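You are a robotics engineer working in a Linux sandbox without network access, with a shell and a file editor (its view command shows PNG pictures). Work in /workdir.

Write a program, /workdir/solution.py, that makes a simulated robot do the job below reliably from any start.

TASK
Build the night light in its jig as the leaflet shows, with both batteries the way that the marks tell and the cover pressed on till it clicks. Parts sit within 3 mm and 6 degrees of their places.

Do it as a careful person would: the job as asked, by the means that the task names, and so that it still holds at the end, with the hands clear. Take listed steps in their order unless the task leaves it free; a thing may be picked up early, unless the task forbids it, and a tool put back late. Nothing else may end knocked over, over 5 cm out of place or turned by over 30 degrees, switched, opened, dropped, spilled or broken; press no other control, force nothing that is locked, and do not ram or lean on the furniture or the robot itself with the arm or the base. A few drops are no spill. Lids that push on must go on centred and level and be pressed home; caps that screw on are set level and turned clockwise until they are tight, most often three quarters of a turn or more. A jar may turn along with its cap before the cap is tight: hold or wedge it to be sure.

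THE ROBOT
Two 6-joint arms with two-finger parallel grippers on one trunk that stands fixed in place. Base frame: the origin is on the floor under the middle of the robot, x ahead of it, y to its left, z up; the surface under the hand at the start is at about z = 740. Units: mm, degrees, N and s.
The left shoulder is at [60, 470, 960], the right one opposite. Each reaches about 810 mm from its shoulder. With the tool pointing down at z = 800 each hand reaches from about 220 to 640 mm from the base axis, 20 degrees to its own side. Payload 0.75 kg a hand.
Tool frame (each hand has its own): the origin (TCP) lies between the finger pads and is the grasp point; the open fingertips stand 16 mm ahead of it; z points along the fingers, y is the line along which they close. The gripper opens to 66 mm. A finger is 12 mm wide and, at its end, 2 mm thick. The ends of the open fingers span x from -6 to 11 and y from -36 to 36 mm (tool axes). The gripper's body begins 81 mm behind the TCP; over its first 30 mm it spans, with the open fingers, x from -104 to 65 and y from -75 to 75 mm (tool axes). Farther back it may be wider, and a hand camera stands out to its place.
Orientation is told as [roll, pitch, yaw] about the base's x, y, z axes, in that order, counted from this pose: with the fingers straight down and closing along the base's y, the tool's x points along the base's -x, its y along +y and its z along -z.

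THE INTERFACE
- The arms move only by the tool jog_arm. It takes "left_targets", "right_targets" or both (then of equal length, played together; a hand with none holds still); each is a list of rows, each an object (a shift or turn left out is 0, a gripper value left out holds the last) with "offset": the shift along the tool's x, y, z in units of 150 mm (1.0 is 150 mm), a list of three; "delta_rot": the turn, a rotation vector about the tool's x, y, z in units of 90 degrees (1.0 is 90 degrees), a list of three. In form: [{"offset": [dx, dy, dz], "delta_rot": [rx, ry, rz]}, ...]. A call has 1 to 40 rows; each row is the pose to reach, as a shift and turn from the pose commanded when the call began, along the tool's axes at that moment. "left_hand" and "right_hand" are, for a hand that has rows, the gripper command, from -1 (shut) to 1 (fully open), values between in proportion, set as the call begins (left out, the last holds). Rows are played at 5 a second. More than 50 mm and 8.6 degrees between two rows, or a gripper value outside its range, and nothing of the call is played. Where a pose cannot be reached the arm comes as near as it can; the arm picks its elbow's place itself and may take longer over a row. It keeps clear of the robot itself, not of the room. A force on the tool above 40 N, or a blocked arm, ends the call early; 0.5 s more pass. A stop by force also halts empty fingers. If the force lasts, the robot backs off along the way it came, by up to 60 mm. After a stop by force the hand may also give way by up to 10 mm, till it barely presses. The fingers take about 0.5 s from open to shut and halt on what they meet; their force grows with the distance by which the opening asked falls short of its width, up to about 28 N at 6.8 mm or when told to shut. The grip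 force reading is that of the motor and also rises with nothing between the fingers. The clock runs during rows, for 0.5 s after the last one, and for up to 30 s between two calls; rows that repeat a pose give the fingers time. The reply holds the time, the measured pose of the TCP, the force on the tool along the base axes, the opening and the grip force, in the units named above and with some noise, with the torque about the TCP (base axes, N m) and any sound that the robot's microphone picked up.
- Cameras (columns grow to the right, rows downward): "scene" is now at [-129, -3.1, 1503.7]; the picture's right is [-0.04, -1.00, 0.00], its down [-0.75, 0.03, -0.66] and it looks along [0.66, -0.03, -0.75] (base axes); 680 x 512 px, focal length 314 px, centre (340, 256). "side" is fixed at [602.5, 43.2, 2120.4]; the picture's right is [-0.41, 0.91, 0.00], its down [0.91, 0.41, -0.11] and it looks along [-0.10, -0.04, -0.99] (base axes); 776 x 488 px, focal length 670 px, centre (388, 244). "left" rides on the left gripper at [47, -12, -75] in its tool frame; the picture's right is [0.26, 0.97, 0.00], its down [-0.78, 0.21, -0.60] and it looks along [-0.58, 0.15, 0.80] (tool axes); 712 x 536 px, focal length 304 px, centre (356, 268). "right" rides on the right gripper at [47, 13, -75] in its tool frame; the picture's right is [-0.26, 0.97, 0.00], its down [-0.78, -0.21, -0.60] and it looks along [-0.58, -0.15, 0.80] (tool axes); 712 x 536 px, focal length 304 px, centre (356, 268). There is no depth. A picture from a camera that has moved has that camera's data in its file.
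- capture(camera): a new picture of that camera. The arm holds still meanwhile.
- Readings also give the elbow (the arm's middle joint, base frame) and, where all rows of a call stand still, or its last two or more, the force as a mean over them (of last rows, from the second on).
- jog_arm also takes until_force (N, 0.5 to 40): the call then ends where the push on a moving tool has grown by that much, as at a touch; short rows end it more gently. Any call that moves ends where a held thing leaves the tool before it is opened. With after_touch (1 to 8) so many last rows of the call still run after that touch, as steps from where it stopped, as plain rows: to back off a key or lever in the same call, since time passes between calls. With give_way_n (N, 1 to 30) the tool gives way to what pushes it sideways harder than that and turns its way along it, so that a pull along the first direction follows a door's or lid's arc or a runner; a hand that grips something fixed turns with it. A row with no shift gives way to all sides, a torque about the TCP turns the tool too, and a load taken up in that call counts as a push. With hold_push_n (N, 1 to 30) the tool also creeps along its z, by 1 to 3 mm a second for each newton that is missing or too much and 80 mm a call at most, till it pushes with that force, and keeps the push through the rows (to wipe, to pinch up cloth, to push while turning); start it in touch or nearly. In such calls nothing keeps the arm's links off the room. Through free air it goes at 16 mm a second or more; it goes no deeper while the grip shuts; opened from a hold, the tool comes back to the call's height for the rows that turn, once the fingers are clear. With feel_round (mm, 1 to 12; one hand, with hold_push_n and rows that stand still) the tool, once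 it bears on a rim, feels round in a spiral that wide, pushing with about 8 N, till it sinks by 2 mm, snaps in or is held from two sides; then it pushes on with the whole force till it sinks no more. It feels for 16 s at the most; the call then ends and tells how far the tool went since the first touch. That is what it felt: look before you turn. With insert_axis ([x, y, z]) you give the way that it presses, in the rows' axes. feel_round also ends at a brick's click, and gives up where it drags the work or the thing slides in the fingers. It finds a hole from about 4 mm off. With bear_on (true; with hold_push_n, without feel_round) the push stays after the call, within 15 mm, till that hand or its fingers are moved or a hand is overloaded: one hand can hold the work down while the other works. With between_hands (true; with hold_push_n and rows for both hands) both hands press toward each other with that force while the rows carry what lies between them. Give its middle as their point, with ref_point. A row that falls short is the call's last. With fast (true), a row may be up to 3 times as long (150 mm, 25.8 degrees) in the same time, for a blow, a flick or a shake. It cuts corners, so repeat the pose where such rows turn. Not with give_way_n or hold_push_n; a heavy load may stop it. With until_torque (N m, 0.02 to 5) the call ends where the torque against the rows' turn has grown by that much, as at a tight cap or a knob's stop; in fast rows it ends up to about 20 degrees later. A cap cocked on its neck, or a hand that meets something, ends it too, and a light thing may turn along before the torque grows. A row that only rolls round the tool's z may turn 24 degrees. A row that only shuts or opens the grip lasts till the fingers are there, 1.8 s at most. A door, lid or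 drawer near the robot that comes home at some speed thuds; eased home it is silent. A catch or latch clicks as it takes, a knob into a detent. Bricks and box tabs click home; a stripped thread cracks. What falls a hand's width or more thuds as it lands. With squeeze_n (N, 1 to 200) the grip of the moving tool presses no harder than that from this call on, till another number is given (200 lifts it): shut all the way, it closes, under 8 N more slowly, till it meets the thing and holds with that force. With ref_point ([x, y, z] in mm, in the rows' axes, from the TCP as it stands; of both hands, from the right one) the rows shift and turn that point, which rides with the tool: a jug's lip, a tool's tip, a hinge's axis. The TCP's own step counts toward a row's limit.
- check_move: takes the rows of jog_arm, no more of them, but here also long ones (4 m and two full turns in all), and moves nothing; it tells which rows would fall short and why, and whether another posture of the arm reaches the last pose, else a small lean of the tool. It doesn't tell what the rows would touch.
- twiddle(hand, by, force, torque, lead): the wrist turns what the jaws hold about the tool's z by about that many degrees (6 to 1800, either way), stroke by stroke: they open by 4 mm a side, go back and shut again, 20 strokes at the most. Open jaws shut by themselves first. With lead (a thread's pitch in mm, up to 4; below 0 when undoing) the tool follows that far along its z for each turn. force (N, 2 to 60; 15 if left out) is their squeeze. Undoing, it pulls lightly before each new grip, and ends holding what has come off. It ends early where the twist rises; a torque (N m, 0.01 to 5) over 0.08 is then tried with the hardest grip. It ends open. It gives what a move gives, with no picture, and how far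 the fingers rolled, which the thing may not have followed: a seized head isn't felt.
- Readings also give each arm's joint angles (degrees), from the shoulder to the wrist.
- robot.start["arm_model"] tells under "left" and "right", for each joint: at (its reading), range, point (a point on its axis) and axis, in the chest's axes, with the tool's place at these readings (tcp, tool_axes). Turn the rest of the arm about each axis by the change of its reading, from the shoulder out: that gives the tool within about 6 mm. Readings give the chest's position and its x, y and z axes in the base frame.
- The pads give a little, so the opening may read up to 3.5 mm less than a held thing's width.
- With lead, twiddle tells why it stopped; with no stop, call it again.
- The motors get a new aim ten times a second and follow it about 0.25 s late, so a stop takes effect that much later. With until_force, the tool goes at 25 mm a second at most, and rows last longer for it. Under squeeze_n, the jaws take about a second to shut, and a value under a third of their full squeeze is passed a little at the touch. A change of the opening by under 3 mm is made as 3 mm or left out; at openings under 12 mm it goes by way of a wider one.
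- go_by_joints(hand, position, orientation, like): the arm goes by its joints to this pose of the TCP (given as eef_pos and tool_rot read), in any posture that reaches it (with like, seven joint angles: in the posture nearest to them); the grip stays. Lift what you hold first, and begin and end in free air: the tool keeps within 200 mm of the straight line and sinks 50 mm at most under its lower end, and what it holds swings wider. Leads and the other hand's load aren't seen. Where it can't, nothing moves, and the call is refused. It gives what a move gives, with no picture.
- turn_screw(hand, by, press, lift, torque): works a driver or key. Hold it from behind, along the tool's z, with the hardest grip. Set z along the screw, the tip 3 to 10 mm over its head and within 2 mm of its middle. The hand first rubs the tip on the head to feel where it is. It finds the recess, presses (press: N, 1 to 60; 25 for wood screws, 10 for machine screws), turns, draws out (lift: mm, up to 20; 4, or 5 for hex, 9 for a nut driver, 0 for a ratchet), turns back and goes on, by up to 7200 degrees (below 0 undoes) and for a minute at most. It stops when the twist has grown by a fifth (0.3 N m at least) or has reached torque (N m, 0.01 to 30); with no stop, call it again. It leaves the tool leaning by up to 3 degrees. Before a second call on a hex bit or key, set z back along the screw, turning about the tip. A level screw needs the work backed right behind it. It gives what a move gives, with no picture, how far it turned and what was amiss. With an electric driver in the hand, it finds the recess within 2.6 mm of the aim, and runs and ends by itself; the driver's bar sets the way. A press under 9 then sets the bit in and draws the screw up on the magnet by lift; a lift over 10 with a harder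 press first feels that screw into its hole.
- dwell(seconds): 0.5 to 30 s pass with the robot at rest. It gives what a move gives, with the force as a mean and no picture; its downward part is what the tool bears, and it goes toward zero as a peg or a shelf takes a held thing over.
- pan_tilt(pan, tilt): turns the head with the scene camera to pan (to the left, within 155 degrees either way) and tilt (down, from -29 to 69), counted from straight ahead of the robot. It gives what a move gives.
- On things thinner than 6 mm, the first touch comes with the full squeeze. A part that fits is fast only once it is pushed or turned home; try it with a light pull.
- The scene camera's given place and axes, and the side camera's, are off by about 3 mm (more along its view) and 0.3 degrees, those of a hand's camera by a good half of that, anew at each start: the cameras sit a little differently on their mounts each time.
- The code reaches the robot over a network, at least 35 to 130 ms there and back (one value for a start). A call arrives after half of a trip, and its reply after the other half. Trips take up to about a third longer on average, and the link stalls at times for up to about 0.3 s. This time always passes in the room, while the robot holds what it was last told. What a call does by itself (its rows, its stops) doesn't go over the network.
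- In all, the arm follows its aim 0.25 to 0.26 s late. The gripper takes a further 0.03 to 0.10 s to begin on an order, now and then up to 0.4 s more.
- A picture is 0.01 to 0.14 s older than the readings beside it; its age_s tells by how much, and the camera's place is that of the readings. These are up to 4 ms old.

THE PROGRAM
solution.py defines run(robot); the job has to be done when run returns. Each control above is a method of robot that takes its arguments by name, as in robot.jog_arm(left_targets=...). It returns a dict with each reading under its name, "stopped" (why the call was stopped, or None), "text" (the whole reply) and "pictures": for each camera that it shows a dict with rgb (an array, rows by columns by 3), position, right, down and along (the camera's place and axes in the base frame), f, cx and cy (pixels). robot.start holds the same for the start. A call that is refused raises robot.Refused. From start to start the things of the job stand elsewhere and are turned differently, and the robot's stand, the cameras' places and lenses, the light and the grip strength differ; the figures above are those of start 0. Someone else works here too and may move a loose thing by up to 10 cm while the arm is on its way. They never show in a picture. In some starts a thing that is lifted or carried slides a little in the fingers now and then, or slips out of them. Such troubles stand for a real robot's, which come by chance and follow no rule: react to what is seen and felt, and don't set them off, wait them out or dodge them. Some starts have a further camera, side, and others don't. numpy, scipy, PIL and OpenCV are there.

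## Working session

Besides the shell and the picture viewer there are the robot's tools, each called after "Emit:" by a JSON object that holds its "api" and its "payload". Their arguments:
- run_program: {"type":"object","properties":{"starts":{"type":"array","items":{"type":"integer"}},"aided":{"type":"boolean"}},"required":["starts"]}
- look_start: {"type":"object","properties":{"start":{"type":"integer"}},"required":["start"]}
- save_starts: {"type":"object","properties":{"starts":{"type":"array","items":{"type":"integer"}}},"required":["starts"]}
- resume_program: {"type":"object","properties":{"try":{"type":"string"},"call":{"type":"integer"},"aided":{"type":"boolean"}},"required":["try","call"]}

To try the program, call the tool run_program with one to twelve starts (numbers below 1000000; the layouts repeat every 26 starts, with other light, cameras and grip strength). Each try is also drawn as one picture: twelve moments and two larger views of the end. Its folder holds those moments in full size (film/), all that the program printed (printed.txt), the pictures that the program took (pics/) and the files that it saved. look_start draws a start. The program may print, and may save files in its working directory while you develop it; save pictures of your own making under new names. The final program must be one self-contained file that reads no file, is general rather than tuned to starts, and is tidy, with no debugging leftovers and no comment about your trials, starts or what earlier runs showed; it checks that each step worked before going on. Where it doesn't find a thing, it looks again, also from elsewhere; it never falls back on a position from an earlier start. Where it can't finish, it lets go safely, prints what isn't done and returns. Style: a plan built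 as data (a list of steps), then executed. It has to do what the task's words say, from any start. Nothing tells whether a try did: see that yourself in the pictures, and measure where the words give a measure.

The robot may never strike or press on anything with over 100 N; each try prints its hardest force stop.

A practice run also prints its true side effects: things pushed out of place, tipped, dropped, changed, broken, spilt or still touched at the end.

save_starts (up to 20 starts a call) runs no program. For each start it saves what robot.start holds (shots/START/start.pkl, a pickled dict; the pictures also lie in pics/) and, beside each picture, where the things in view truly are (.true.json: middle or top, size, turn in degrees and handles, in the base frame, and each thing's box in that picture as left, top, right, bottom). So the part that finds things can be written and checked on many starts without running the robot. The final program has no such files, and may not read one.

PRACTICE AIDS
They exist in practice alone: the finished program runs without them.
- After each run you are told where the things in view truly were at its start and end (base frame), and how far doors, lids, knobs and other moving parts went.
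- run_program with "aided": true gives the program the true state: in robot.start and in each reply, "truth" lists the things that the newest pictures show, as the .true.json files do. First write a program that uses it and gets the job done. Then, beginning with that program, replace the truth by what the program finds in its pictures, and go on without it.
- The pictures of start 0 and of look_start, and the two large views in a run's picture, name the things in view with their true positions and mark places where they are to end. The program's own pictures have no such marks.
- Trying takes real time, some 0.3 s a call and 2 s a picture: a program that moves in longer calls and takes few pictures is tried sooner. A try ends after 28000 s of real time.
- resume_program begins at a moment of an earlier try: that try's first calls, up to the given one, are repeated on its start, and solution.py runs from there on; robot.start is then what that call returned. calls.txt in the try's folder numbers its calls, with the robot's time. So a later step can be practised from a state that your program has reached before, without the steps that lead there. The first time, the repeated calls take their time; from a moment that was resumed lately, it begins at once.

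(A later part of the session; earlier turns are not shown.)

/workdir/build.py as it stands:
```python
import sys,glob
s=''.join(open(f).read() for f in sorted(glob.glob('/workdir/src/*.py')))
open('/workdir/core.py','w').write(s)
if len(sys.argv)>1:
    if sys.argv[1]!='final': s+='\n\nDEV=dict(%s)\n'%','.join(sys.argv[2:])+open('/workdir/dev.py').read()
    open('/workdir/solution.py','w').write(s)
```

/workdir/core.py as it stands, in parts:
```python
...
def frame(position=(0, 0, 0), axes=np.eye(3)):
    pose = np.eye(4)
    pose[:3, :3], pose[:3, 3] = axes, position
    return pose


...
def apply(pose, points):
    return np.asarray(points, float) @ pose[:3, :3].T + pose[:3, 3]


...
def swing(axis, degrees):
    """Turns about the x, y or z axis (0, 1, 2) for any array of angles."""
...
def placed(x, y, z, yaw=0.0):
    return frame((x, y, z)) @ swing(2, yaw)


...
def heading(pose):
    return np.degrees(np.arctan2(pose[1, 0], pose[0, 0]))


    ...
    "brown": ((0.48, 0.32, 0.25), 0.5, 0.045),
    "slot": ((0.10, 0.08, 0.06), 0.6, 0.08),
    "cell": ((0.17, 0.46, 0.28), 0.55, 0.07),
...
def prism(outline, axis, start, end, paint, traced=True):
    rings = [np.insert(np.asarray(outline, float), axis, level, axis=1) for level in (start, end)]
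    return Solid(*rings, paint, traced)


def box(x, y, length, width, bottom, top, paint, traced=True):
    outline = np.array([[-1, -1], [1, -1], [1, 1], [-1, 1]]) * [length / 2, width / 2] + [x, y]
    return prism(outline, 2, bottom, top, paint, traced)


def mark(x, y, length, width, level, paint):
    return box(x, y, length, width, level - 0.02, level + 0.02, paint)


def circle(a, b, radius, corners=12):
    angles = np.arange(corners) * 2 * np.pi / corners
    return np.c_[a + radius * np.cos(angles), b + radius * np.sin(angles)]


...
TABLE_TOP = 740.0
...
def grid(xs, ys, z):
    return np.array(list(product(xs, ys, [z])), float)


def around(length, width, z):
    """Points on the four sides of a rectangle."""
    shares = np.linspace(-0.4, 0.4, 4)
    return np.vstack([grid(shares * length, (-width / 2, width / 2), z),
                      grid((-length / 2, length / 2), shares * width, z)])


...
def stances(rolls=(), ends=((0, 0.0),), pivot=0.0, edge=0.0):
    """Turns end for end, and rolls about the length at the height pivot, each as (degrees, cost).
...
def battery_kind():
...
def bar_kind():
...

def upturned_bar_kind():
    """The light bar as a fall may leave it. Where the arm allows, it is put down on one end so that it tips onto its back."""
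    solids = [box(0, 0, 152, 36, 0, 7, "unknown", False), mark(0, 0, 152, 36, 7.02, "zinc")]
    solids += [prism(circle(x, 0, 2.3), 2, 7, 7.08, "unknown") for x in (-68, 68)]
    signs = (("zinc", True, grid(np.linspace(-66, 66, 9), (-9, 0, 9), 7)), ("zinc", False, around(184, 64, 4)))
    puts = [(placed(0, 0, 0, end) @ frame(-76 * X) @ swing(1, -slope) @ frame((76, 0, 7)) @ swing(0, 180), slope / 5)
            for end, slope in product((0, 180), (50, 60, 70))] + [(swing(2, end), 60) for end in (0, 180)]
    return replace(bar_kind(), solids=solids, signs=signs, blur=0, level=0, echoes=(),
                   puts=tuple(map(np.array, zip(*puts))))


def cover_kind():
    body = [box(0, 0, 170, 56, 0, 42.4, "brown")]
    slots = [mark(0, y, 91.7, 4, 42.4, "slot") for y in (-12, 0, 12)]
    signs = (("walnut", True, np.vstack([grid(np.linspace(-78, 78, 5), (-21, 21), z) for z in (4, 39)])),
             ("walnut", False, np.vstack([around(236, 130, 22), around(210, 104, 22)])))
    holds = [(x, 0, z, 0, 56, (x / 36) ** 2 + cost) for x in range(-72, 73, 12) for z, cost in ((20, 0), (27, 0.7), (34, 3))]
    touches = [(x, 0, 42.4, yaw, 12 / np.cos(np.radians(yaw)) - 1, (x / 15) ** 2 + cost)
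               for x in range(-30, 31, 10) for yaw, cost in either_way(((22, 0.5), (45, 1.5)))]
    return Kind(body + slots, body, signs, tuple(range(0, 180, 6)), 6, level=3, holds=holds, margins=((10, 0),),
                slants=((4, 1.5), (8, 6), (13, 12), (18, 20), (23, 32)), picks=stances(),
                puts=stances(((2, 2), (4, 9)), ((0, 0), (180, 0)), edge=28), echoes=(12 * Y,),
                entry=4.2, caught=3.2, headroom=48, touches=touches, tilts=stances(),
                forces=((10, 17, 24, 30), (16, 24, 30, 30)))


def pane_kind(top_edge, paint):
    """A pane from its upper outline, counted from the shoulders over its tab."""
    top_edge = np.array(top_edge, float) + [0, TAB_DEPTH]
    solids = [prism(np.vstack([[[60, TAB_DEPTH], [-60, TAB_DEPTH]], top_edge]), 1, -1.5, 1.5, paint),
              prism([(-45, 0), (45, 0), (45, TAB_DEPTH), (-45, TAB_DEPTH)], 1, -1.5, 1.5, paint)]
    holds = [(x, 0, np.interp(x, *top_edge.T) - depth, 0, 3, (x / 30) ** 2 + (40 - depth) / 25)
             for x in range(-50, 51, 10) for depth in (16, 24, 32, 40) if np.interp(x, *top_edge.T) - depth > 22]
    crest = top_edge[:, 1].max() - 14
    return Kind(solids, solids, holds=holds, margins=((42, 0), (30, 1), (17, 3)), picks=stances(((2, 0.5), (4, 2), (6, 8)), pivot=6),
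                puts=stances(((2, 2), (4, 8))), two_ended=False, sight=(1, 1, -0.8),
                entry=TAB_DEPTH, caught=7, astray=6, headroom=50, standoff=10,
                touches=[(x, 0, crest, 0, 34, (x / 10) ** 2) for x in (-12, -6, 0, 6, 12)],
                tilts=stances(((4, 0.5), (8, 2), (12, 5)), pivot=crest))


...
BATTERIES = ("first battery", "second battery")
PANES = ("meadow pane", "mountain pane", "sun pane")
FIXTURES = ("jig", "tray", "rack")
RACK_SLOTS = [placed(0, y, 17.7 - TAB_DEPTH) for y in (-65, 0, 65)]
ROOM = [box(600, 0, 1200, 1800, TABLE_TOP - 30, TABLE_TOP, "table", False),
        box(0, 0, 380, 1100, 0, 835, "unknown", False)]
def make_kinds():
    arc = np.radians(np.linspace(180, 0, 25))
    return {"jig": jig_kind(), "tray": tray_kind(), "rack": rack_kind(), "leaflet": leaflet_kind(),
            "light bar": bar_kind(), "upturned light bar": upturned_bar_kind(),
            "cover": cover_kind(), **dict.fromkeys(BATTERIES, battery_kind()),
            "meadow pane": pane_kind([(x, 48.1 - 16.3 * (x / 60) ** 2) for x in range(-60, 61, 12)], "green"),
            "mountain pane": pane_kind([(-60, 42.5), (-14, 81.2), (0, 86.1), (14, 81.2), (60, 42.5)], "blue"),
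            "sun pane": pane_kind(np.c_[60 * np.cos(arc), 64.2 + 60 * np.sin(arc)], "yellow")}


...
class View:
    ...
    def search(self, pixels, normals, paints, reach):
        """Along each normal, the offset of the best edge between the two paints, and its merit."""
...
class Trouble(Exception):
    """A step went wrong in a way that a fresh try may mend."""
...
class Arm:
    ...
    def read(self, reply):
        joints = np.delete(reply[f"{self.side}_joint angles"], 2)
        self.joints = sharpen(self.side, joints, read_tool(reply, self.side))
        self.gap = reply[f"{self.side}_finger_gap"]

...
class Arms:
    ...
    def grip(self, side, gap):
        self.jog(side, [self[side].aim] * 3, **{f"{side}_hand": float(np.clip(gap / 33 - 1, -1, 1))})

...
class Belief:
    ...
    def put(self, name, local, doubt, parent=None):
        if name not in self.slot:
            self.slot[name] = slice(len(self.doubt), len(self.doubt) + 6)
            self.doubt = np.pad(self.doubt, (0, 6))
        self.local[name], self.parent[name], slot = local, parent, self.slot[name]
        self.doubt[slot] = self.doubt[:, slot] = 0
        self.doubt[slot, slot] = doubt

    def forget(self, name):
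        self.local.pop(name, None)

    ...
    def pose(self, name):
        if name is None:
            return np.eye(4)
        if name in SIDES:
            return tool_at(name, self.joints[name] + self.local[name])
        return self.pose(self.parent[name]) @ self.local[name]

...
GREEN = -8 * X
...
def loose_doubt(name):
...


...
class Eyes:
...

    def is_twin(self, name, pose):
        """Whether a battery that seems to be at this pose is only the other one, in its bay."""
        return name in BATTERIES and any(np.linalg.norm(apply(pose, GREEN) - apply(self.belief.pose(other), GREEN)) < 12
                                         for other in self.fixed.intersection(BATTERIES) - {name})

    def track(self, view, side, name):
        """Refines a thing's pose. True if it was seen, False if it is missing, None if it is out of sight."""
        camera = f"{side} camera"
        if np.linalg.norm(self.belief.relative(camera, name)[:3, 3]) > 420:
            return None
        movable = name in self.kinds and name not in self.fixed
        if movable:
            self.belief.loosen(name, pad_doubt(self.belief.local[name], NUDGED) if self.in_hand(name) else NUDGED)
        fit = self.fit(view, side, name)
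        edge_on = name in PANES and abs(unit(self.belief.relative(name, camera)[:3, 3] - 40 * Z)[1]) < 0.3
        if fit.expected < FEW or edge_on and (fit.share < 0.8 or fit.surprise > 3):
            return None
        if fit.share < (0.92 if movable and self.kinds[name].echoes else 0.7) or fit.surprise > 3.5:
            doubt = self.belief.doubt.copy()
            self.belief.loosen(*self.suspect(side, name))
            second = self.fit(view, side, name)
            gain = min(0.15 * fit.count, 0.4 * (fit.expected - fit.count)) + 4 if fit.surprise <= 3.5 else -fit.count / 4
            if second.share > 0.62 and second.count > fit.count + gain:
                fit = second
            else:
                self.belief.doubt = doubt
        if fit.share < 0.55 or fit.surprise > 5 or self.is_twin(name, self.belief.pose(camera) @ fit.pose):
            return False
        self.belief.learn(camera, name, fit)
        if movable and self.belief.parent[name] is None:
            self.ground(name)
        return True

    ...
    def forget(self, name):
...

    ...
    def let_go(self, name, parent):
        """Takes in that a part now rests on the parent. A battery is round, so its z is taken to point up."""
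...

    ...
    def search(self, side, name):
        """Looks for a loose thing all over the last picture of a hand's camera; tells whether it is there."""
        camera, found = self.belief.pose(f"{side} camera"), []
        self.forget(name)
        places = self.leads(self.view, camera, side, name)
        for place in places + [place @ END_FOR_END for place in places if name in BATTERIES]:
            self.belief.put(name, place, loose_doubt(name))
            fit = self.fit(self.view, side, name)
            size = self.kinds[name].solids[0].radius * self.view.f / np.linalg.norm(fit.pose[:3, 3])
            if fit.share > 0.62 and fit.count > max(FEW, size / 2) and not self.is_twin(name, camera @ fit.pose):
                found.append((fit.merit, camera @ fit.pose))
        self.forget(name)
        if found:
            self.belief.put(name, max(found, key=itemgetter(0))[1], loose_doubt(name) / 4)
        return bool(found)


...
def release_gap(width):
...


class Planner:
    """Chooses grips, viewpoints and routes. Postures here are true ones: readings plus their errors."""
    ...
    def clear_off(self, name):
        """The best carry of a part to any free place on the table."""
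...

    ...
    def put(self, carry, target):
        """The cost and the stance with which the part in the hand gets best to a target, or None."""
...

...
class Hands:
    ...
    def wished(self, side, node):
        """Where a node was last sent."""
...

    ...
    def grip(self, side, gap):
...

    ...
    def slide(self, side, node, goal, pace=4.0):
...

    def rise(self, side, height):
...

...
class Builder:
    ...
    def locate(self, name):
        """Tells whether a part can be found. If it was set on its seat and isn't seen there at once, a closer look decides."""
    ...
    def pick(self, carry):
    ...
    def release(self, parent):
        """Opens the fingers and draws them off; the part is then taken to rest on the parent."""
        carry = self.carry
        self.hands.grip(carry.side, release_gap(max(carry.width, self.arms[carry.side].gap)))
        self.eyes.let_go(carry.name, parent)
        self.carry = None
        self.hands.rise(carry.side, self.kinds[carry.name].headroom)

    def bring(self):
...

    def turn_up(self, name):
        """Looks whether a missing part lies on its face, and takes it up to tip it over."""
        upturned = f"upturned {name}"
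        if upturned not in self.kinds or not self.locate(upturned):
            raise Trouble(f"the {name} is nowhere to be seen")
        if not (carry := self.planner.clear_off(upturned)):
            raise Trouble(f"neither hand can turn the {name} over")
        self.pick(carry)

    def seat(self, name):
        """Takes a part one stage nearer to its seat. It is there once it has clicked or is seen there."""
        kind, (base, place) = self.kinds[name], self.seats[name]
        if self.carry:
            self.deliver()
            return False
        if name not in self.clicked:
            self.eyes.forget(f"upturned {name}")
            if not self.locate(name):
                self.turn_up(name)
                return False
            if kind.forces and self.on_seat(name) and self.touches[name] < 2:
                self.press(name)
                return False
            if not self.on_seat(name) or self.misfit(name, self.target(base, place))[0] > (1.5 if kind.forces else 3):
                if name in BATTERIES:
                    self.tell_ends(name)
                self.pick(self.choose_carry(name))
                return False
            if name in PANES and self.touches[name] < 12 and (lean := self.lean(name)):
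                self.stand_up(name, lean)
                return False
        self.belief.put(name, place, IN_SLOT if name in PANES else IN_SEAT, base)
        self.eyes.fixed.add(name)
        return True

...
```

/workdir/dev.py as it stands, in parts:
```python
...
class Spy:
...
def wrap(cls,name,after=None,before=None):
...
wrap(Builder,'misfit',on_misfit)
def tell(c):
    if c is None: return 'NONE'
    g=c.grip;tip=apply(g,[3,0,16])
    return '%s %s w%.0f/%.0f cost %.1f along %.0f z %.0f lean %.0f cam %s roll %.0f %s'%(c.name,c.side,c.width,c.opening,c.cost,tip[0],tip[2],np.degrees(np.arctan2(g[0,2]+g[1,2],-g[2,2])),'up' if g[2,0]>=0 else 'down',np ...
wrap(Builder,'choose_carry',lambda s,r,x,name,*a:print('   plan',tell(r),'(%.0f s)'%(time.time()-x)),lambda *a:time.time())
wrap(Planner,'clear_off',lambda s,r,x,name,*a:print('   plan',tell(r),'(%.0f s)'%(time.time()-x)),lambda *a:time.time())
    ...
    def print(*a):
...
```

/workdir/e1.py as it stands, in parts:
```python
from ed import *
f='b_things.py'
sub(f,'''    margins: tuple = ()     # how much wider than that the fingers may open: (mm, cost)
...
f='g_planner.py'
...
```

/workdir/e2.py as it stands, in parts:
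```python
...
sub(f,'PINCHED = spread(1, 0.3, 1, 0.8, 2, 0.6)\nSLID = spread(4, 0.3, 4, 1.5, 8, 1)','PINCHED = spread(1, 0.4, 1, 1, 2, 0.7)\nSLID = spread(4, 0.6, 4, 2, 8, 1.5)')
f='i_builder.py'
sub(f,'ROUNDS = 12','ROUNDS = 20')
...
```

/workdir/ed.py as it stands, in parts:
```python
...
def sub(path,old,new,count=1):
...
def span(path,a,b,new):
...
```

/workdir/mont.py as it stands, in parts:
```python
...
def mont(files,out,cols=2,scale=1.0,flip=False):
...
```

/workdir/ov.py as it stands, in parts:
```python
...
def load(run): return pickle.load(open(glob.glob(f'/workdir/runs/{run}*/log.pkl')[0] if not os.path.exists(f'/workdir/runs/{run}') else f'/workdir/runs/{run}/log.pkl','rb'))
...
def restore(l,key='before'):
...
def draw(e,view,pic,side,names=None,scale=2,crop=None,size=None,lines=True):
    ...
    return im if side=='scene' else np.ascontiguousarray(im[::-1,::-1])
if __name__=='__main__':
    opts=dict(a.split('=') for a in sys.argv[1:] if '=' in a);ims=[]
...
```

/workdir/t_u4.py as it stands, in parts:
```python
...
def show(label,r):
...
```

View /workdir/v/m.png

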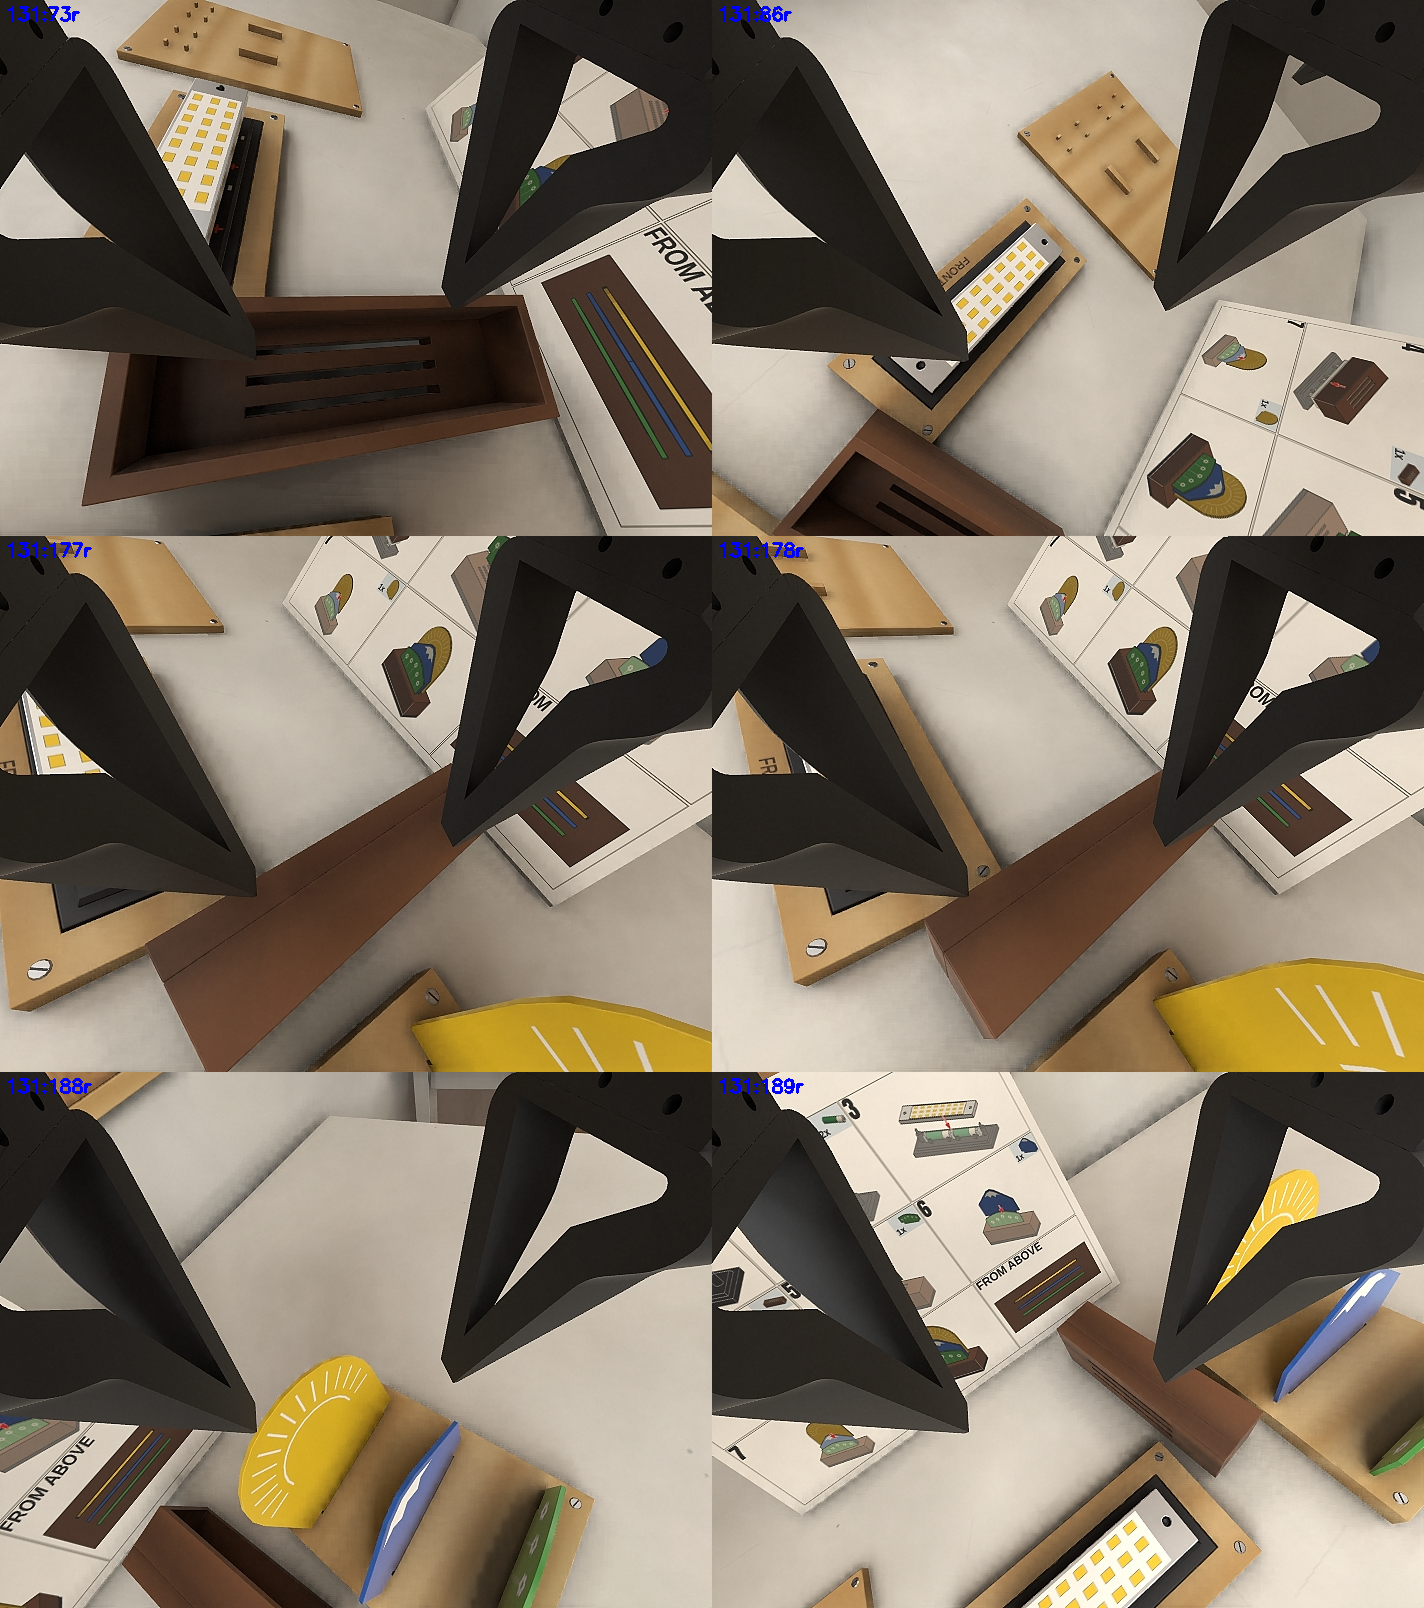

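```bash
cd /workdir && cat ed.py && python - <<'E'
from ed import *
span('b_things','def upturned_bar_kind():','def cover_kind():','')
sub('b_things','''def pane_kind(top_edge, paint):''','''def upturned(kind, solids, slopes, **changes):
    """A part that has fallen on its face. Where the arm allows, it is put down on one end so that it tips right way up."""
    half, _, height = kind.hull[0].corners.max(0)
    puts = [(placed(0, 0, 0, end) @ frame(-half * X) @ swing(1, -slope) @ frame((half, 0, height)) @ swing(0, 180), slope / 5)
            for end, slope in product((0, 180), slopes)] + [(swing(2, end), 60) for end in (0, 180)]
    return replace(kind, solids=solids, echoes=(), puts=tuple(map(np.array, zip(*puts))), **changes)


def upturned_bar_kind():
    solids = [box(0, 0, 152, 36, 0, 7, "unknown", False), mark(0, 0, 152, 36, 7.02, "zinc")]
    solids += [prism(circle(x, 0, 2.3), 2, 7, 7.08, "unknown") for x in (-68, 68)]
    signs = (("zinc", True, grid(np.linspace(-66, 66, 9), (-9, 0, 9), 7)), ("zinc", False, around(184, 64, 4)))
    return upturned(bar_kind(), solids, (50, 60, 70), signs=signs, blur=0, level=0)


def upturned_cover_kind():
    cover = cover_kind()
    return upturned(cover, cover.hull + [mark(0, 0, 158, 44, 42.4, "hollow")], (44, 52, 60))


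def toppled_cover_kind():
    """The cover on its side. Where the arm allows, it is put down on a long edge so that it tips onto a face."""
    body = [box(0, 0, 170, 42.4, 0, 56, "brown")]
    holds = [(x, 0, 45, 0, 42.4, (x / 36) ** 2) for x in range(-72, 73, 12)]
    puts = stances(((58, -50), (66, -55)), ((0, 60), (180, 60)), edge=21.2)
    return replace(cover_kind(), solids=body, hull=body, holds=holds, margins=((16, 0), (10, 1)), echoes=(), puts=puts)


def pane_kind(top_edge, paint):''')
sub('b_things','''            "light bar": bar_kind(), "upturned light bar": upturned_bar_kind(),
            "cover": cover_kind(), **dict.fromkeys(BATTERIES, battery_kind()),''','''            "light bar": bar_kind(), "upturned light bar": upturned_bar_kind(),
            "cover": cover_kind(), "upturned cover": upturned_cover_kind(), "toppled cover": toppled_cover_kind(),
            **dict.fromkeys(BATTERIES, battery_kind()),''')
sub('b_things','''FIXTURES = ("jig", "tray", "rack")
''','''FIXTURES = ("jig", "tray", "rack")
FALLEN = {"light bar": ("upturned light bar",), "cover": ("upturned cover", "toppled cover")}
''')
sub('a_geom','''    "slot": ((0.10''','''    "hollow": ((0.2, 0.13, 0.1), 0.6, 0.06),
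    "slot": ((0.10''')
span('f_eyes','    def is_twin(self, name, pose):','    def track(self','''    def is_mirage(self, name, pose):
        """Whether a part can't be at this pose: it would be sunk in the table, or it is only the other battery, in its bay."""
        if name in BATTERIES and any(np.linalg.norm(apply(pose, GREEN) - apply(self.belief.pose(other), GREEN)) < 12
                                     for other in self.fixed.intersection(BATTERIES) - {name}):
            return True
        return pose[2, 3] + self.kinds[name].hull[0].corners[:, 2].min() < TABLE_TOP - 10

''')
sub('f_eyes','or self.is_twin(name, self.belief.pose(camera) @ fit.pose):','or movable and self.is_mirage(name, self.belief.pose(camera) @ fit.pose):')
sub('f_eyes','not self.is_twin(name, camera @ fit.pose)','not self.is_mirage(name, camera @ fit.pose)')
E
grep -n "is_twin" *.py src/*.py | grep -v "^core\|^solution"; python build.py; cat > t_fall.py <<'E'
from ov import *
import time
D=load('044_start131')
def go(i,names,show=None):
    l=D['looks'][i];out=[]
    for name in names:
        e,view,pic=restore(l,'after');e.view=view;e.forget('cover');fits=[]
        f0=e.fit
        def fit(*a): r=f0(*a);fits.append(r);return r
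        e.fit=fit
        ok=e.search(l['side'],name);s='%s %s'%(name[:4],' '.join('%.2f/%.0f'%(f.share,f.expected) for f in fits))
        if ok:
            del fits[:];t=e.track(view,l['side'],name);P=e.belief.pose(name)
            s+=' FOUND track %s %s %s yaw %.0f tilt %.0f'%(t,' '.join('%.2f'%f.share for f in fits),np.round(apply(P,e.kinds[name].hull[0].centre)),heading(P),np.degrees(np.arccos(P[2,2])))
            if show is not None: im=draw(e,view,pic,l['side'],[name],1);cv2.putText(im,'%d %s'%(i,name),(5,20),0,0.6,(255,0,0),2);show.append(im)
        print(i,s)
if __name__=='__main__':
    ims=[]
    for i in map(int,sys.argv[1:]): go(i,['cover','upturned cover','toppled cover'],ims)
    mont(ims[:9],'v/m.png',3)
E
python t_fall.py 56 59 61 62 63 64 72 73 177 178 179 180 188 189 52
```

```text
def _p(path): return '/workdir/src/'+path+('' if path.endswith('.py') else '.py')
def sub(path,old,new,count=1):
    path=_p(path);s=open(path).read();assert old in s,(path,old[:60]);open(path,'w').write(s.replace(old,new,count))
def span(path,a,b,new):
    path=_p(path);s=open(path).read();i=s.index(a);j=s.index(b,i) if b else len(s);open(path,'w').write(s[:i]+new+s[j:])
56 cove 0.31/196 0.33/226 0.83/48 0.08/309 0.06/308 FOUND track True 0.84 0.84 [ 689. -280.  757.] yaw 95 tilt 14
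56 uptu 0.59/104 0.47/159 0.84/93 0.56/225 0.56/227 FOUND track True 0.83 [ 689. -280.  756.] yaw 95 tilt 14
56 topp 1.00/15 0.52/77 0.51/49 0.23/83 0.21/94
59 cove 0.49/140 0.53/158 0.40/355 0.27/405 0.21/475
59 uptu 0.73/144 0.72/145 0.98/200 0.76/225 0.51/301 FOUND track True 0.98 [ 629. -231.  768.] yaw 5 tilt 14
59 topp 0.65/70 0.66/73 0.75/107 0.76/112 0.73/130 FOUND track True 0.73 [ 672. -237.  797.] yaw 6 tilt 5
61 cove 0.37/597 0.48/497 0.37/425
61 uptu 0.72/306 0.95/302 0.66/318 FOUND track True 0.97 [ 629. -232.  766.] yaw 5 tilt 10
61 topp 0.60/162 0.54/163 0.62/143 FOUND track True 0.63 0.62 [ 665. -231.  779.] yaw 5 tilt 1
62 cove 0.36/463 0.36/463 0.56/530 0.07/170 0.09/267
62 uptu 0.70/364 0.70/364 0.88/335 0.06/230 0.06/342 FOUND track True 0.89 [ 629. -231.  768.] yaw 6 tilt 15
62 topp 0.71/157 0.70/157 0.84/142 0.32/118 0.20/153 FOUND track True 0.84 [ 620. -237.  776.] yaw 5 tilt 4
63 cove 0.54/470 0.34/590 0.54/473
63 uptu 0.99/350 0.99/350 0.99/350 FOUND track True 0.99 [ 629. -231.  767.] yaw 5 tilt 15
63 topp 0.58/174 0.64/190 0.71/175 FOUND track True 0.80 [ 637. -237.  778.] yaw 6 tilt 4
64 cove 0.48/447 0.35/542 0.29/365 0.31/364
64 uptu 0.99/414 0.99/414 0.46/218 0.41/243 FOUND track True 0.99 [ 629. -231.  768.] yaw 5 tilt 14
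64 topp 0.68/181 0.67/198 0.62/124 0.53/156 FOUND track True 0.70 0.69 [ 630. -233.  783.] yaw 5 tilt 4
72 cove 0.92/127 0.31/347 0.17/401 0.28/330 0.29/271
72 uptu 0.98/193 0.15/232 0.16/219 0.27/241 0.32/241 FOUND track True 0.99 [ 630. -232.  765.] yaw 6 tilt 15
72 topp 0.84/76 0.42/108 0.50/104 0.44/116 0.55/125 FOUND track True 0.81 [ 628. -222.  768.] yaw 5 tilt 0
73 cove 0.30/272 0.38/390 0.49/597 0.31/527
73 uptu 0.42/234 0.41/269 0.91/388 0.72/378 FOUND track True 0.91 [ 629. -230.  767.] yaw 5 tilt 15
73 topp 0.37/74 0.25/158 0.64/330 0.65/200 FOUND track True 0.56 0.75 [ 640. -236.  787.] yaw 5 tilt 14
177 cove 0.39/497 0.32/330 0.37/517
177 uptu 0.42/310 0.35/252 0.31/312
177 topp 0.99/151 0.78/136 0.83/157 FOUND track True 0.99 [ 630. -232.  769.] yaw 7 tilt 0
178 cove 0.33/355 0.27/429 0.45/340
178 uptu 0.55/296 0.37/283 0.37/244
178 topp 0.94/136 0.98/140 0.94/136 FOUND track True 0.94 [ 634. -231.  769.] yaw 7 tilt 0
179 cove 0.37/373 0.32/465 0.42/292
179 uptu 0.46/303 0.40/313 0.36/256
179 topp 0.95/135 0.95/135 0.85/134 FOUND track True 0.95 [ 630. -232.  769.] yaw 7 tilt 0
180 cove 0.37/452 0.37/450 0.31/474 0.23/382 0.30/459
180 uptu 0.52/336 0.52/337 0.52/337 0.07/198 0.40/380
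180 topp 1.00/132 1.00/132 1.00/132 1.00/132 0.71/152 FOUND track True 1.00 [ 630. -231.  768.] yaw 7 tilt 0
188 cove 0.29/82 0.25/90 0.20/177 0.16/224 0.10/137 0.12/112
188 uptu 0.42/90 0.43/100 0.37/115 0.22/206 0.17/130 0.15/128
188 topp 1.00/34 0.28/27 0.39/94 0.28/64 0.27/66
189 cove 0.22/280 0.15/254 0.27/250
189 uptu 0.49/227 0.37/248 0.38/200
189 topp 0.87/106 0.87/105 0.87/106 FOUND track True 0.87 [ 631. -232.  768.] yaw 7 tilt 0
52 cove 1.00/615 1.00/615 0.67/510 FOUND track True 1.00 [ 645. -110.  761.] yaw 98 tilt 0
52 uptu 0.54/310 0.52/308 0.62/330
52 topp 0.91/167 0.89/163 0.72/150 FOUND track True 0.91 [ 639. -110.  781.] yaw 98 tilt 1
```

```bash
cd /workdir && python - <<'E'
from ed import *
span('i_builder','    def turn_up(self, name):','    def seat(self, name):','''    def turn_up(self, name):
        """Looks whether a missing part has fallen over, and takes it up to tip it."""
        for missed, fallen in zip((name, *FALLEN.get(name, ())), FALLEN.get(name, ())):
            self.eyes.forget(missed)
            if self.locate(fallen):
                if not (carry := self.planner.clear_off(fallen)):
                    raise Trouble(f"neither hand can turn the {name} over")
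                return self.pick(carry)
        raise Trouble(f"the {name} is nowhere to be seen")

''')
sub('i_builder','''            self.eyes.forget(f"upturned {name}")
''','''            for fallen in FALLEN.get(name, ()):
                self.eyes.forget(fallen)
''')
sub('i_builder','''        """Opens the fingers and draws them off; the part is then taken to rest on the parent."""
        carry = self.carry
        self.hands.grip(carry.side, release_gap(max(carry.width, self.arms[carry.side].gap)))
        self.eyes.let_go(carry.name, parent)
        self.carry = None
        self.hands.rise(carry.side, self.kinds[carry.name].headroom)
''','''        """Opens the fingers and draws them off, backward if one is under the part; that is then taken to rest on the parent."""
        name, side = self.carry.name, self.carry.side
        self.hands.grip(side, release_gap(max(self.carry.width, self.arms[side].gap)))
        self.eyes.let_go(name, parent)
        self.carry = None
        if abs(self.belief.pose(side)[2, 1]) > 0.7:
            self.hands.slide(side, side, self.hands.wished(side, side) @ frame(-30 * Z))
        self.hands.rise(side, self.kinds[name].headroom)
''')
E
python build.py; cat > t_fall2.py <<'E'
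from ov import *
import time
src=open('dev.py').read();exec(src[src.index('def tell(c)'):src.index("wrap(Builder,'choose_carry'")])
D=load('044_start131')
for i,name in ((63,'upturned cover'),(180,'toppled cover')):
    l=D['looks'][i];e,view,pic=restore(l,'after');e.view=view;e.forget('cover');e.search(l['side'],name);e.track(view,l['side'],name)
    p=Planner(e);t=time.time();c=p.clear_off(name);print(tell(c),'%.0f s'%(time.time()-t))
    for x,y,yaw in ((400,-100,-90),(400,0,0),(440,60,45),(640,-100,-90),(430,-100,-70)):
        e.belief.put(name,placed(x,y,740,yaw),loose_doubt(name));t=time.time();c=p.clear_off(name);print('  ',x,y,yaw,tell(c),'%.0f s'%(time.time()-t))
E
python t_fall2.py
```

```text
upturned cover right w56/66 cost 69.8 along -35 z 27 lean 14 cam down roll 4 REST [ 340. -180.] -90 11 s
   400 -100 -90 upturned cover right w56/66 cost 10.6 along 21 z 24 lean -48 cam up roll 0 REST [400. -60.] -60 6 s
   400 0 0 upturned cover right w56/66 cost 41.1 along 35 z 26 lean 6 cam up roll 18 REST [340. -60.] -90 8 s
   440 60 45 upturned cover left w56/66 cost 14.9 along -3 z 23 lean -42 cam up roll 0 REST [400. -60.] -90 6 s
   640 -100 -90 upturned cover right w56/66 cost 26.5 along 70 z 26 lean -24 cam down roll 8 REST [ 400. -120.] -60 6 s
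   430 -100 -70 upturned cover right w56/66 cost 11.3 along -3 z 23 lean -42 cam up roll 0 REST [ 400. -120.] -60 7 s
toppled cover right w42/58 cost 7.4 along -11 z 45 lean 14 cam up roll 4 REST [ 400. -180.] 60 7 s
   400 -100 -90 toppled cover right w42/58 cost 6.7 along 1 z 45 lean 14 cam up roll 4 REST [ 400. -180.] 60 12 s
   400 0 0 toppled cover right w42/58 cost 6.7 along 1 z 45 lean 14 cam up roll 4 REST [ 400. -180.] 60 11 s
   440 60 45 toppled cover right w42/58 cost 7.9 along -23 z 45 lean 14 cam down roll 4 REST [ 400. -180.] 60 11 s
   640 -100 -90 toppled cover right w42/58 cost 17.9 along 58 z 45 lean -24 cam down roll 8 REST [ 340. -120.] -90 4 s
   430 -100 -70 toppled cover right w42/58 cost 6.7 along 1 z 45 lean 14 cam up roll 4 REST [ 400. -180.] 60 11 s
```

```bash
cd /workdir && grep -E "look 17[5-8] " runs/044_start131/dev.txt; python build.py dev "resume=('044_start131',56)"
```

```text
 look 175 (#442) right
 look 177 (#447) right
 look 178 (#449) right
```

Emit:
{"api": "resume_program", "payload": {"try": "044_start131", "call": 172, "aided": true}}

```text
start 131: the program ran to its end; ended at 818 s after 256 calls; force stops 0; side effects: none; picture: runs/046_start131/film.png
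truly, at the start (base frame, mm): light bar middle [550.0, 160.0, 759.0], turned -90.0 degrees; meadow pane middle [485.0, -350.0, 776.0], turned -90.0 degrees; mountain pane middle [550.0, -350.0, 795.0], turned -90.0 degrees; sun pane middle [615.0, -350.0, 814.0], turned -90.0 degrees; battery middle [414.0, -134.0, 747.0], turned -63.0 degrees; battery middle [402.0, -203.0, 747.0], turned 13.0 degrees; wooden cover middle [643.0, -108.0, 761.0], turned 98.0 degrees; night light chassis middle [540.0, -100.0, 764.0], turned -90.0 degrees
truly, at the end (base frame, mm): light bar middle [539.0, -100.0, 777.0], turned -90.0 degrees; meadow pane middle [528.0, -99.0, 815.0], turned -90.0 degrees; mountain pane middle [540.0, -99.0, 834.0], turned -90.0 degrees; sun pane middle [552.0, -99.0, 852.0], turned -90.0 degrees; battery middle [540.0, -71.0, 765.0], turned -90.0 degrees; battery middle [540.0, -129.0, 765.0], turned -90.0 degrees; wooden cover middle [540.0, -100.0, 775.0], turned 90.0 degrees
The night light is built.
calls 428 pictures 97 real 834 cpu 83 MB 290
```

```bash
cd /workdir && ./sm.sh 046; grep -vE "^ +~|^ look" runs/046_start131/dev.txt | cut -c1-170 | head -120
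```

```text
046_start131 [cove] srch(0 cover False) srch(2 cover False) srch(3 cover False) srch(4 cover False) srch(5 cover False) srch(6 cover False) srch(7 cover False) srch(8 cover False) srch(9 cover False) srch(10 cover False) srch(11 cover False) srch(12 cover False) srch(13 cover False) R64r4>rest srch(21 cover False) srch(22 cover False) srch(23 cover False) srch(24 cover False) srch(25 cover False) srch(26 cover False) srch(27 cover False) srch(28 cover True [) srch(29 cover False) srch(30 cover False) srch(31 cover False) srch(32 cover False) R10>rest R0. push+ [mead] R0. [moun] R0. [sun] R0. [withdraw] | The night light is built. | calls 428 pictures 97 real 834 cpu 83 MB 290
resumed at call 172
== 0 seat cover #172
 - locate #172
    ?0 cover False 0.33 of 487 s3.2 / 0.40 of 496 s2.9 moved [0. 0. 0. 0. 0. 0.] vs truth [-79.8 128.5  86.7] 83.9
   search 0 cover False 
 survey 1 (#177) cover 621 -235 4
    ?2 cover False 0.45 of 426 s5.5 / 0.44 of 530 s2.1 moved [0. 0. 0. 0. 0. 0.] vs truth [-5.7 -6.1 -6.8] -2.4
   search 2 cover False 
    ?3 jig True 0.68 of 47 s0.3 / 0.66 of 45 s0.3 moved [-0.1  0.2  0.   0.  -0.  -0. ] vs truth [ 2.5 -2.3  1.3] -0.2
    ?3 cover False 0.45 of 509 s2.5 / 0.53 of 527 s2.1 moved [0. 0. 0. 0. 0. 0.] vs truth [18.3 -5.3 -6.8] -2.0
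   search 3 cover False 
    ?4 cover False 0.36 of 580 s2.5 / 0.37 of 579 s1.8 moved [0. 0. 0. 0. 0. 0.] vs truth [-33.8  -6.   -3.8] -2.9
   search 4 cover False 
    ?5 cover False 0.38 of 511 s5.7 / 0.46 of 450 s7.0 moved [0. 0. 0. 0. 0. 0.] vs truth [-43.6  -2.9   6.5] -2.9
   search 5 cover False 
   search 6 cover False 
   search 7 cover False 
   search 8 cover False 
   search 9 cover False 
    ?10 rack False 0.41 of 12 s0.2 / 0.00 of 0 s0.0 moved [0. 0. 0. 0. 0. 0.] 
   search 10 cover False 
   search 11 cover False 
   search 12 cover False 
   search 13 cover False 
 - locate #201
 survey 14 (#205) upturn 622 -235 3
   plan upturned cover right w56/66 cost 64.4 along -35 z 27 lean 14 cam down roll 4 REST [ 340. -180.] -90 (7 s)
 - pick #207
   gap 55.7 F 33.1 off plan [-0.2  0.1 -1.3  0.1  0.1  0.1]
 - lay_down #218
 - release #223
 - locate #225
 survey 20 (#228) cover 331 -188 92
    ?21 cover False 0.57 of 472 s4.0 / 0.57 of 471 s2.8 moved [0. 0. 0. 0. 0. 0.] vs truth [-3.5 -2.7  0.2] 1.0
   search 21 cover False 
    ?22 cover False 0.51 of 466 s3.9 / 0.64 of 566 s7.3 moved [0. 0. 0. 0. 0. 0.] vs truth [-3.6 20.8  0.2] 3.8
   search 22 cover False 
    ?23 cover False 0.78 of 417 s5.1 / 0.79 of 418 s3.8 moved [0. 0. 0. 0. 0. 0.] vs truth [ 12.1 -18.1   0.2] 5.5
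   search 23 cover False 
   search 24 cover False 
   search 25 cover False 
   search 26 cover False 
   search 27 cover False 
   search 28 cover True [ 333.6 -186.5  738.6]
    ?29 cover False 0.54 of 541 s3.6 / 0.46 of 548 s2.2 moved [0. 0. 0. 0. 0. 0.] vs truth [ 5.7 -1.4 -2.1] -0.6
   search 29 cover False 
   search 30 cover False 
   search 31 cover False 
   search 32 cover False 
 - locate #253
 survey 33 (#257) upturn 331 -188 92
   plan upturned cover right w56/66 cost 10.7 along 21 z 24 lean -48 cam up roll 0 REST [400. -60.] -60 (6 s)
 - pick #259
   gap 55.1 F 33.3 off plan [ 2.2 -0.  -0.6  0.   0.1 -0. ]
 - lay_down #269
 - release #275
 - locate #277
 survey 39 (#280) cover 378 -28 120
   plan cover right w56/66 cost 0.2 along 1 z 22 lean 18 cam up roll 0  (0 s)
 - pick #283
    ?41 tray True 0.00 of 45 s0.0 / 0.98 of 50 s0.1 moved [ 1.3  0.3 -0.  -0.  -0.  -0. ] 
   gap 55.4 F 33.1 off plan [ 0.9  0.  -0.2  0.1  0.   0.1]
 - insert #293
   misfit 43 over 47.5 beside 3.3 [-3.3 -0.  47.   0.2  0.3 -0.1] vs truth [ 2.6 -2.2  0.2] -0.3
    ?45 cover True 0.58 of 755 s2.3 / 0.56 of 829 s1.3 moved [ 0.7 -0.3  0.3 -0.7 -0.1 -0.1] vs truth [ 2.3 -2.6  0.5] -0.3
    ?47 cover True 0.75 of 754 s1.4 / 0.69 of 829 s1.0 moved [ 0.1 -0.2  0.  -0.4 -0.1 -0.1] vs truth [ 3.  -3.1 -0.5] 0.3
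    ?48 cover True 0.91 of 312 s0.7 / 0.92 of 313 s0.4 moved [-0.   0.2 -0.   0.2  0.   0. ] vs truth [ 2.2 -2.7  0.7] 0.1
    ?49 cover True 0.89 of 757 s1.8 / 0.91 of 759 s0.3 moved [-0.  -0.1 -0.2 -0.1  0.2 -0. ] vs truth [ 2.3 -3.3  0.5] 0.0
   peck [ 1.1 -1.6  0.2 -0.3 -0.3  0.1]
    ?51 cover True 0.90 of 760 s1.4 / 0.91 of 760 s0.2 moved [ 0.1 -0.1 -0.3 -0.3  0.3 -0.1] vs truth [ 2.5 -2.9  0.3] -0.1
   misfit 51 over 0.3 beside 1.2 [ 0.2 -1.   0.2  0.   0.1  0.1] vs truth [ 2.5 -2.9  0.3] -0.1
   !#312 jog_arm 24 heard: snap
   pushed (10, 17, 24, 30) True moved [-0.5  1.1 -5.2]
 - release #313
== 1 seat meadow pane #315
 - locate #315
   plan meadow pane right w3/45 cost 0.5 along -1 z 29 lean -12 cam up roll 0  (0 s)
 - pick #318
   gap 1.8 F 32.6 off plan [-0.   0.  -0.2 -0.  -0.1 -0. ]
 - insert #330
   misfit 55 over 50.1 beside 9.1 [-0.5  8.8 50.1  0.  -0.1  0.2] vs truth [ 3.4 -2.3  0.5] -0.1
   peck [ 0.2 -0.6 -0.1 -0.1 -0.   0.1]
   misfit 63 over -0.4 beside 0.9 [ 0.8 -0.4 -0.7 -0.3 -0.4 -0. ] vs truth [ 2.7 -3.4 -0.5] -0.2
 - release #347
 - locate #349
    ?64 cover True 0.70 of 67 s0.7 / 0.72 of 66 s0.4 moved [ 0.1 -0.  -0.1 -0.  -0.  -0. ] vs truth [ 2.8 -1.9  0.9] -0.2
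   misfit 65 over -0.4 beside 0.4 [-0.4  0.  -0.6 -0.  -0.3 -0.1] vs truth [ 2.9 -2.3 -0.5] -0.3
   misfit 65 over -0.4 beside 0.4 [-0.4  0.  -0.6 -0.  -0.3 -0.1] vs truth [ 2.9 -2.3 -0.5] -0.3
   misfit 65 over -0.4 beside 0.4 [-0.4  0.  -0.6 -0.  -0.3 -0.1] vs truth [ 2.9 -2.3 -0.5] -0.3
== 2 seat mountain pane #352
 - locate #352
   plan mountain pane right w3/45 cost 0.6 along -2 z 68 lean -24 cam up roll 0  (0 s)
 - pick #355
   gap 1.8 F 32.8 off plan [ 1.1  0.  -1.6 -0.  -0.  -0. ]
 - insert #368
   misfit 70 over 50.5 beside 8.6 [ 0.5  8.1 50.2 -0.1 -0.5  0.4] vs truth [ 3.2 -1.9  0.2] 0.2
    ?71 cover True 0.69 of 64 s0.8 / 0.86 of 108 s0.5 moved [ 0.4  0.4 -0.7  0.3 -0.1 -0.1] vs truth [ 2.7 -1.8  0.9] -0.2
    ?75 cover True 0.64 of 65 s0.5 / 0.81 of 113 s0.4 moved [ 0.3  0.3  0.1  0.2 -0.3 -0.2] vs truth [ 2.6 -1.9  0.9] -0.2
   peck [-0.9  0.8  0.5  0.2  0.   0. ]
   misfit 78 over 0.4 beside 0.7 [ 0.1  0.6  0.3  0.1 -0.2  0.2] vs truth [ 3.2 -2.8  0.3] -0.0
 - release #384
 - locate #386
   misfit 80 over 0.3 beside 1.4 [-1.   0.6  0.3  0.2  0.1  0.5] vs truth [ 3.1 -1.9  0.3] 0.3
   misfit 80 over 0.3 beside 1.4 [-1.   0.6  0.3  0.2  0.1  0.5] vs truth [ 3.1 -1.9  0.3] 0.3
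   misfit 80 over 0.3 beside 1.4 [-1.   0.6  0.3  0.2  0.1  0.5] vs truth [ 3.1 -1.9  0.3] 0.3
== 3 seat sun pane #389
 - locate #389
   plan sun pane right w3/45 cost 0.8 along 18 z 95 lean -24 cam up roll 0  (0 s)
 - pick #392
   gap 1.9 F 32.9 off plan [ 0.4  0.  -0.9 -0.  -0.1  0. ]
 - insert #405
   misfit 85 over 48.5 beside 8.4 [ 0.   8.  48.3 -0.2 -0.3  0.4] vs truth [ 3.1 -2.5  0.3] 0.2
   peck [-0.2  0.9  0.7 -0.   0.1 -0.1]
   misfit 93 over -0.2 beside 0.4 [ 0.2  0.3 -0.4 -0.2  0.2  0.1] vs truth [ 3.2 -3.4 -0.4] -0.2
 - release #421
 - locate #423
   misfit 95 over 0.7 beside 1.1 [-0.9  0.4  0.4  0.   0.4  0.4] vs truth [ 3.  -2.6  1.3] 0.2
   misfit 95 over 0.7 beside 1.1 [-0.9  0.4  0.4  0.   0.4  0.4] vs truth [ 3.  -2.6  1.3] 0.2
   misfit 95 over 0.7 beside 1.1 [-0.9  0.4  0.4  0.   0.4  0.4] vs truth [ 3.  -2.6  1.3] 0.2
== 4 withdraw #426
```

```bash
cd /workdir && python build.py dev "resume=('044_start131',177)"
```

```text
(no output)
```

Emit:
{"api": "resume_program", "payload": {"try": "044_start131", "call": 447, "aided": true}}

```text
start 131: the program ran to its end; ended at 1670 s after 284 calls; force stops 0; side effects: none; picture: runs/047_start131/film.png
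truly, at the start (base frame, mm): light bar middle [550.0, 160.0, 759.0], turned -90.0 degrees; meadow pane middle [485.0, -350.0, 776.0], turned -90.0 degrees; mountain pane middle [550.0, -350.0, 795.0], turned -90.0 degrees; sun pane middle [615.0, -350.0, 814.0], turned -90.0 degrees; battery middle [414.0, -134.0, 747.0], turned -63.0 degrees; battery middle [402.0, -203.0, 747.0], turned 13.0 degrees; wooden cover middle [643.0, -108.0, 761.0], turned 98.0 degrees; night light chassis middle [540.0, -100.0, 764.0], turned -90.0 degrees
truly, at the end (base frame, mm): light bar middle [540.0, -100.0, 777.0], turned -90.0 degrees; meadow pane middle [529.0, -99.0, 815.0], turned -90.0 degrees; mountain pane middle [540.0, -99.0, 834.0], turned -90.0 degrees; sun pane middle [552.0, -99.0, 852.0], turned -90.0 degrees; wooden cover middle [540.0, -100.0, 775.0], turned 90.0 degrees
The night light is built.
calls 731 pictures 114 real 1005 cpu 118 MB 290
```

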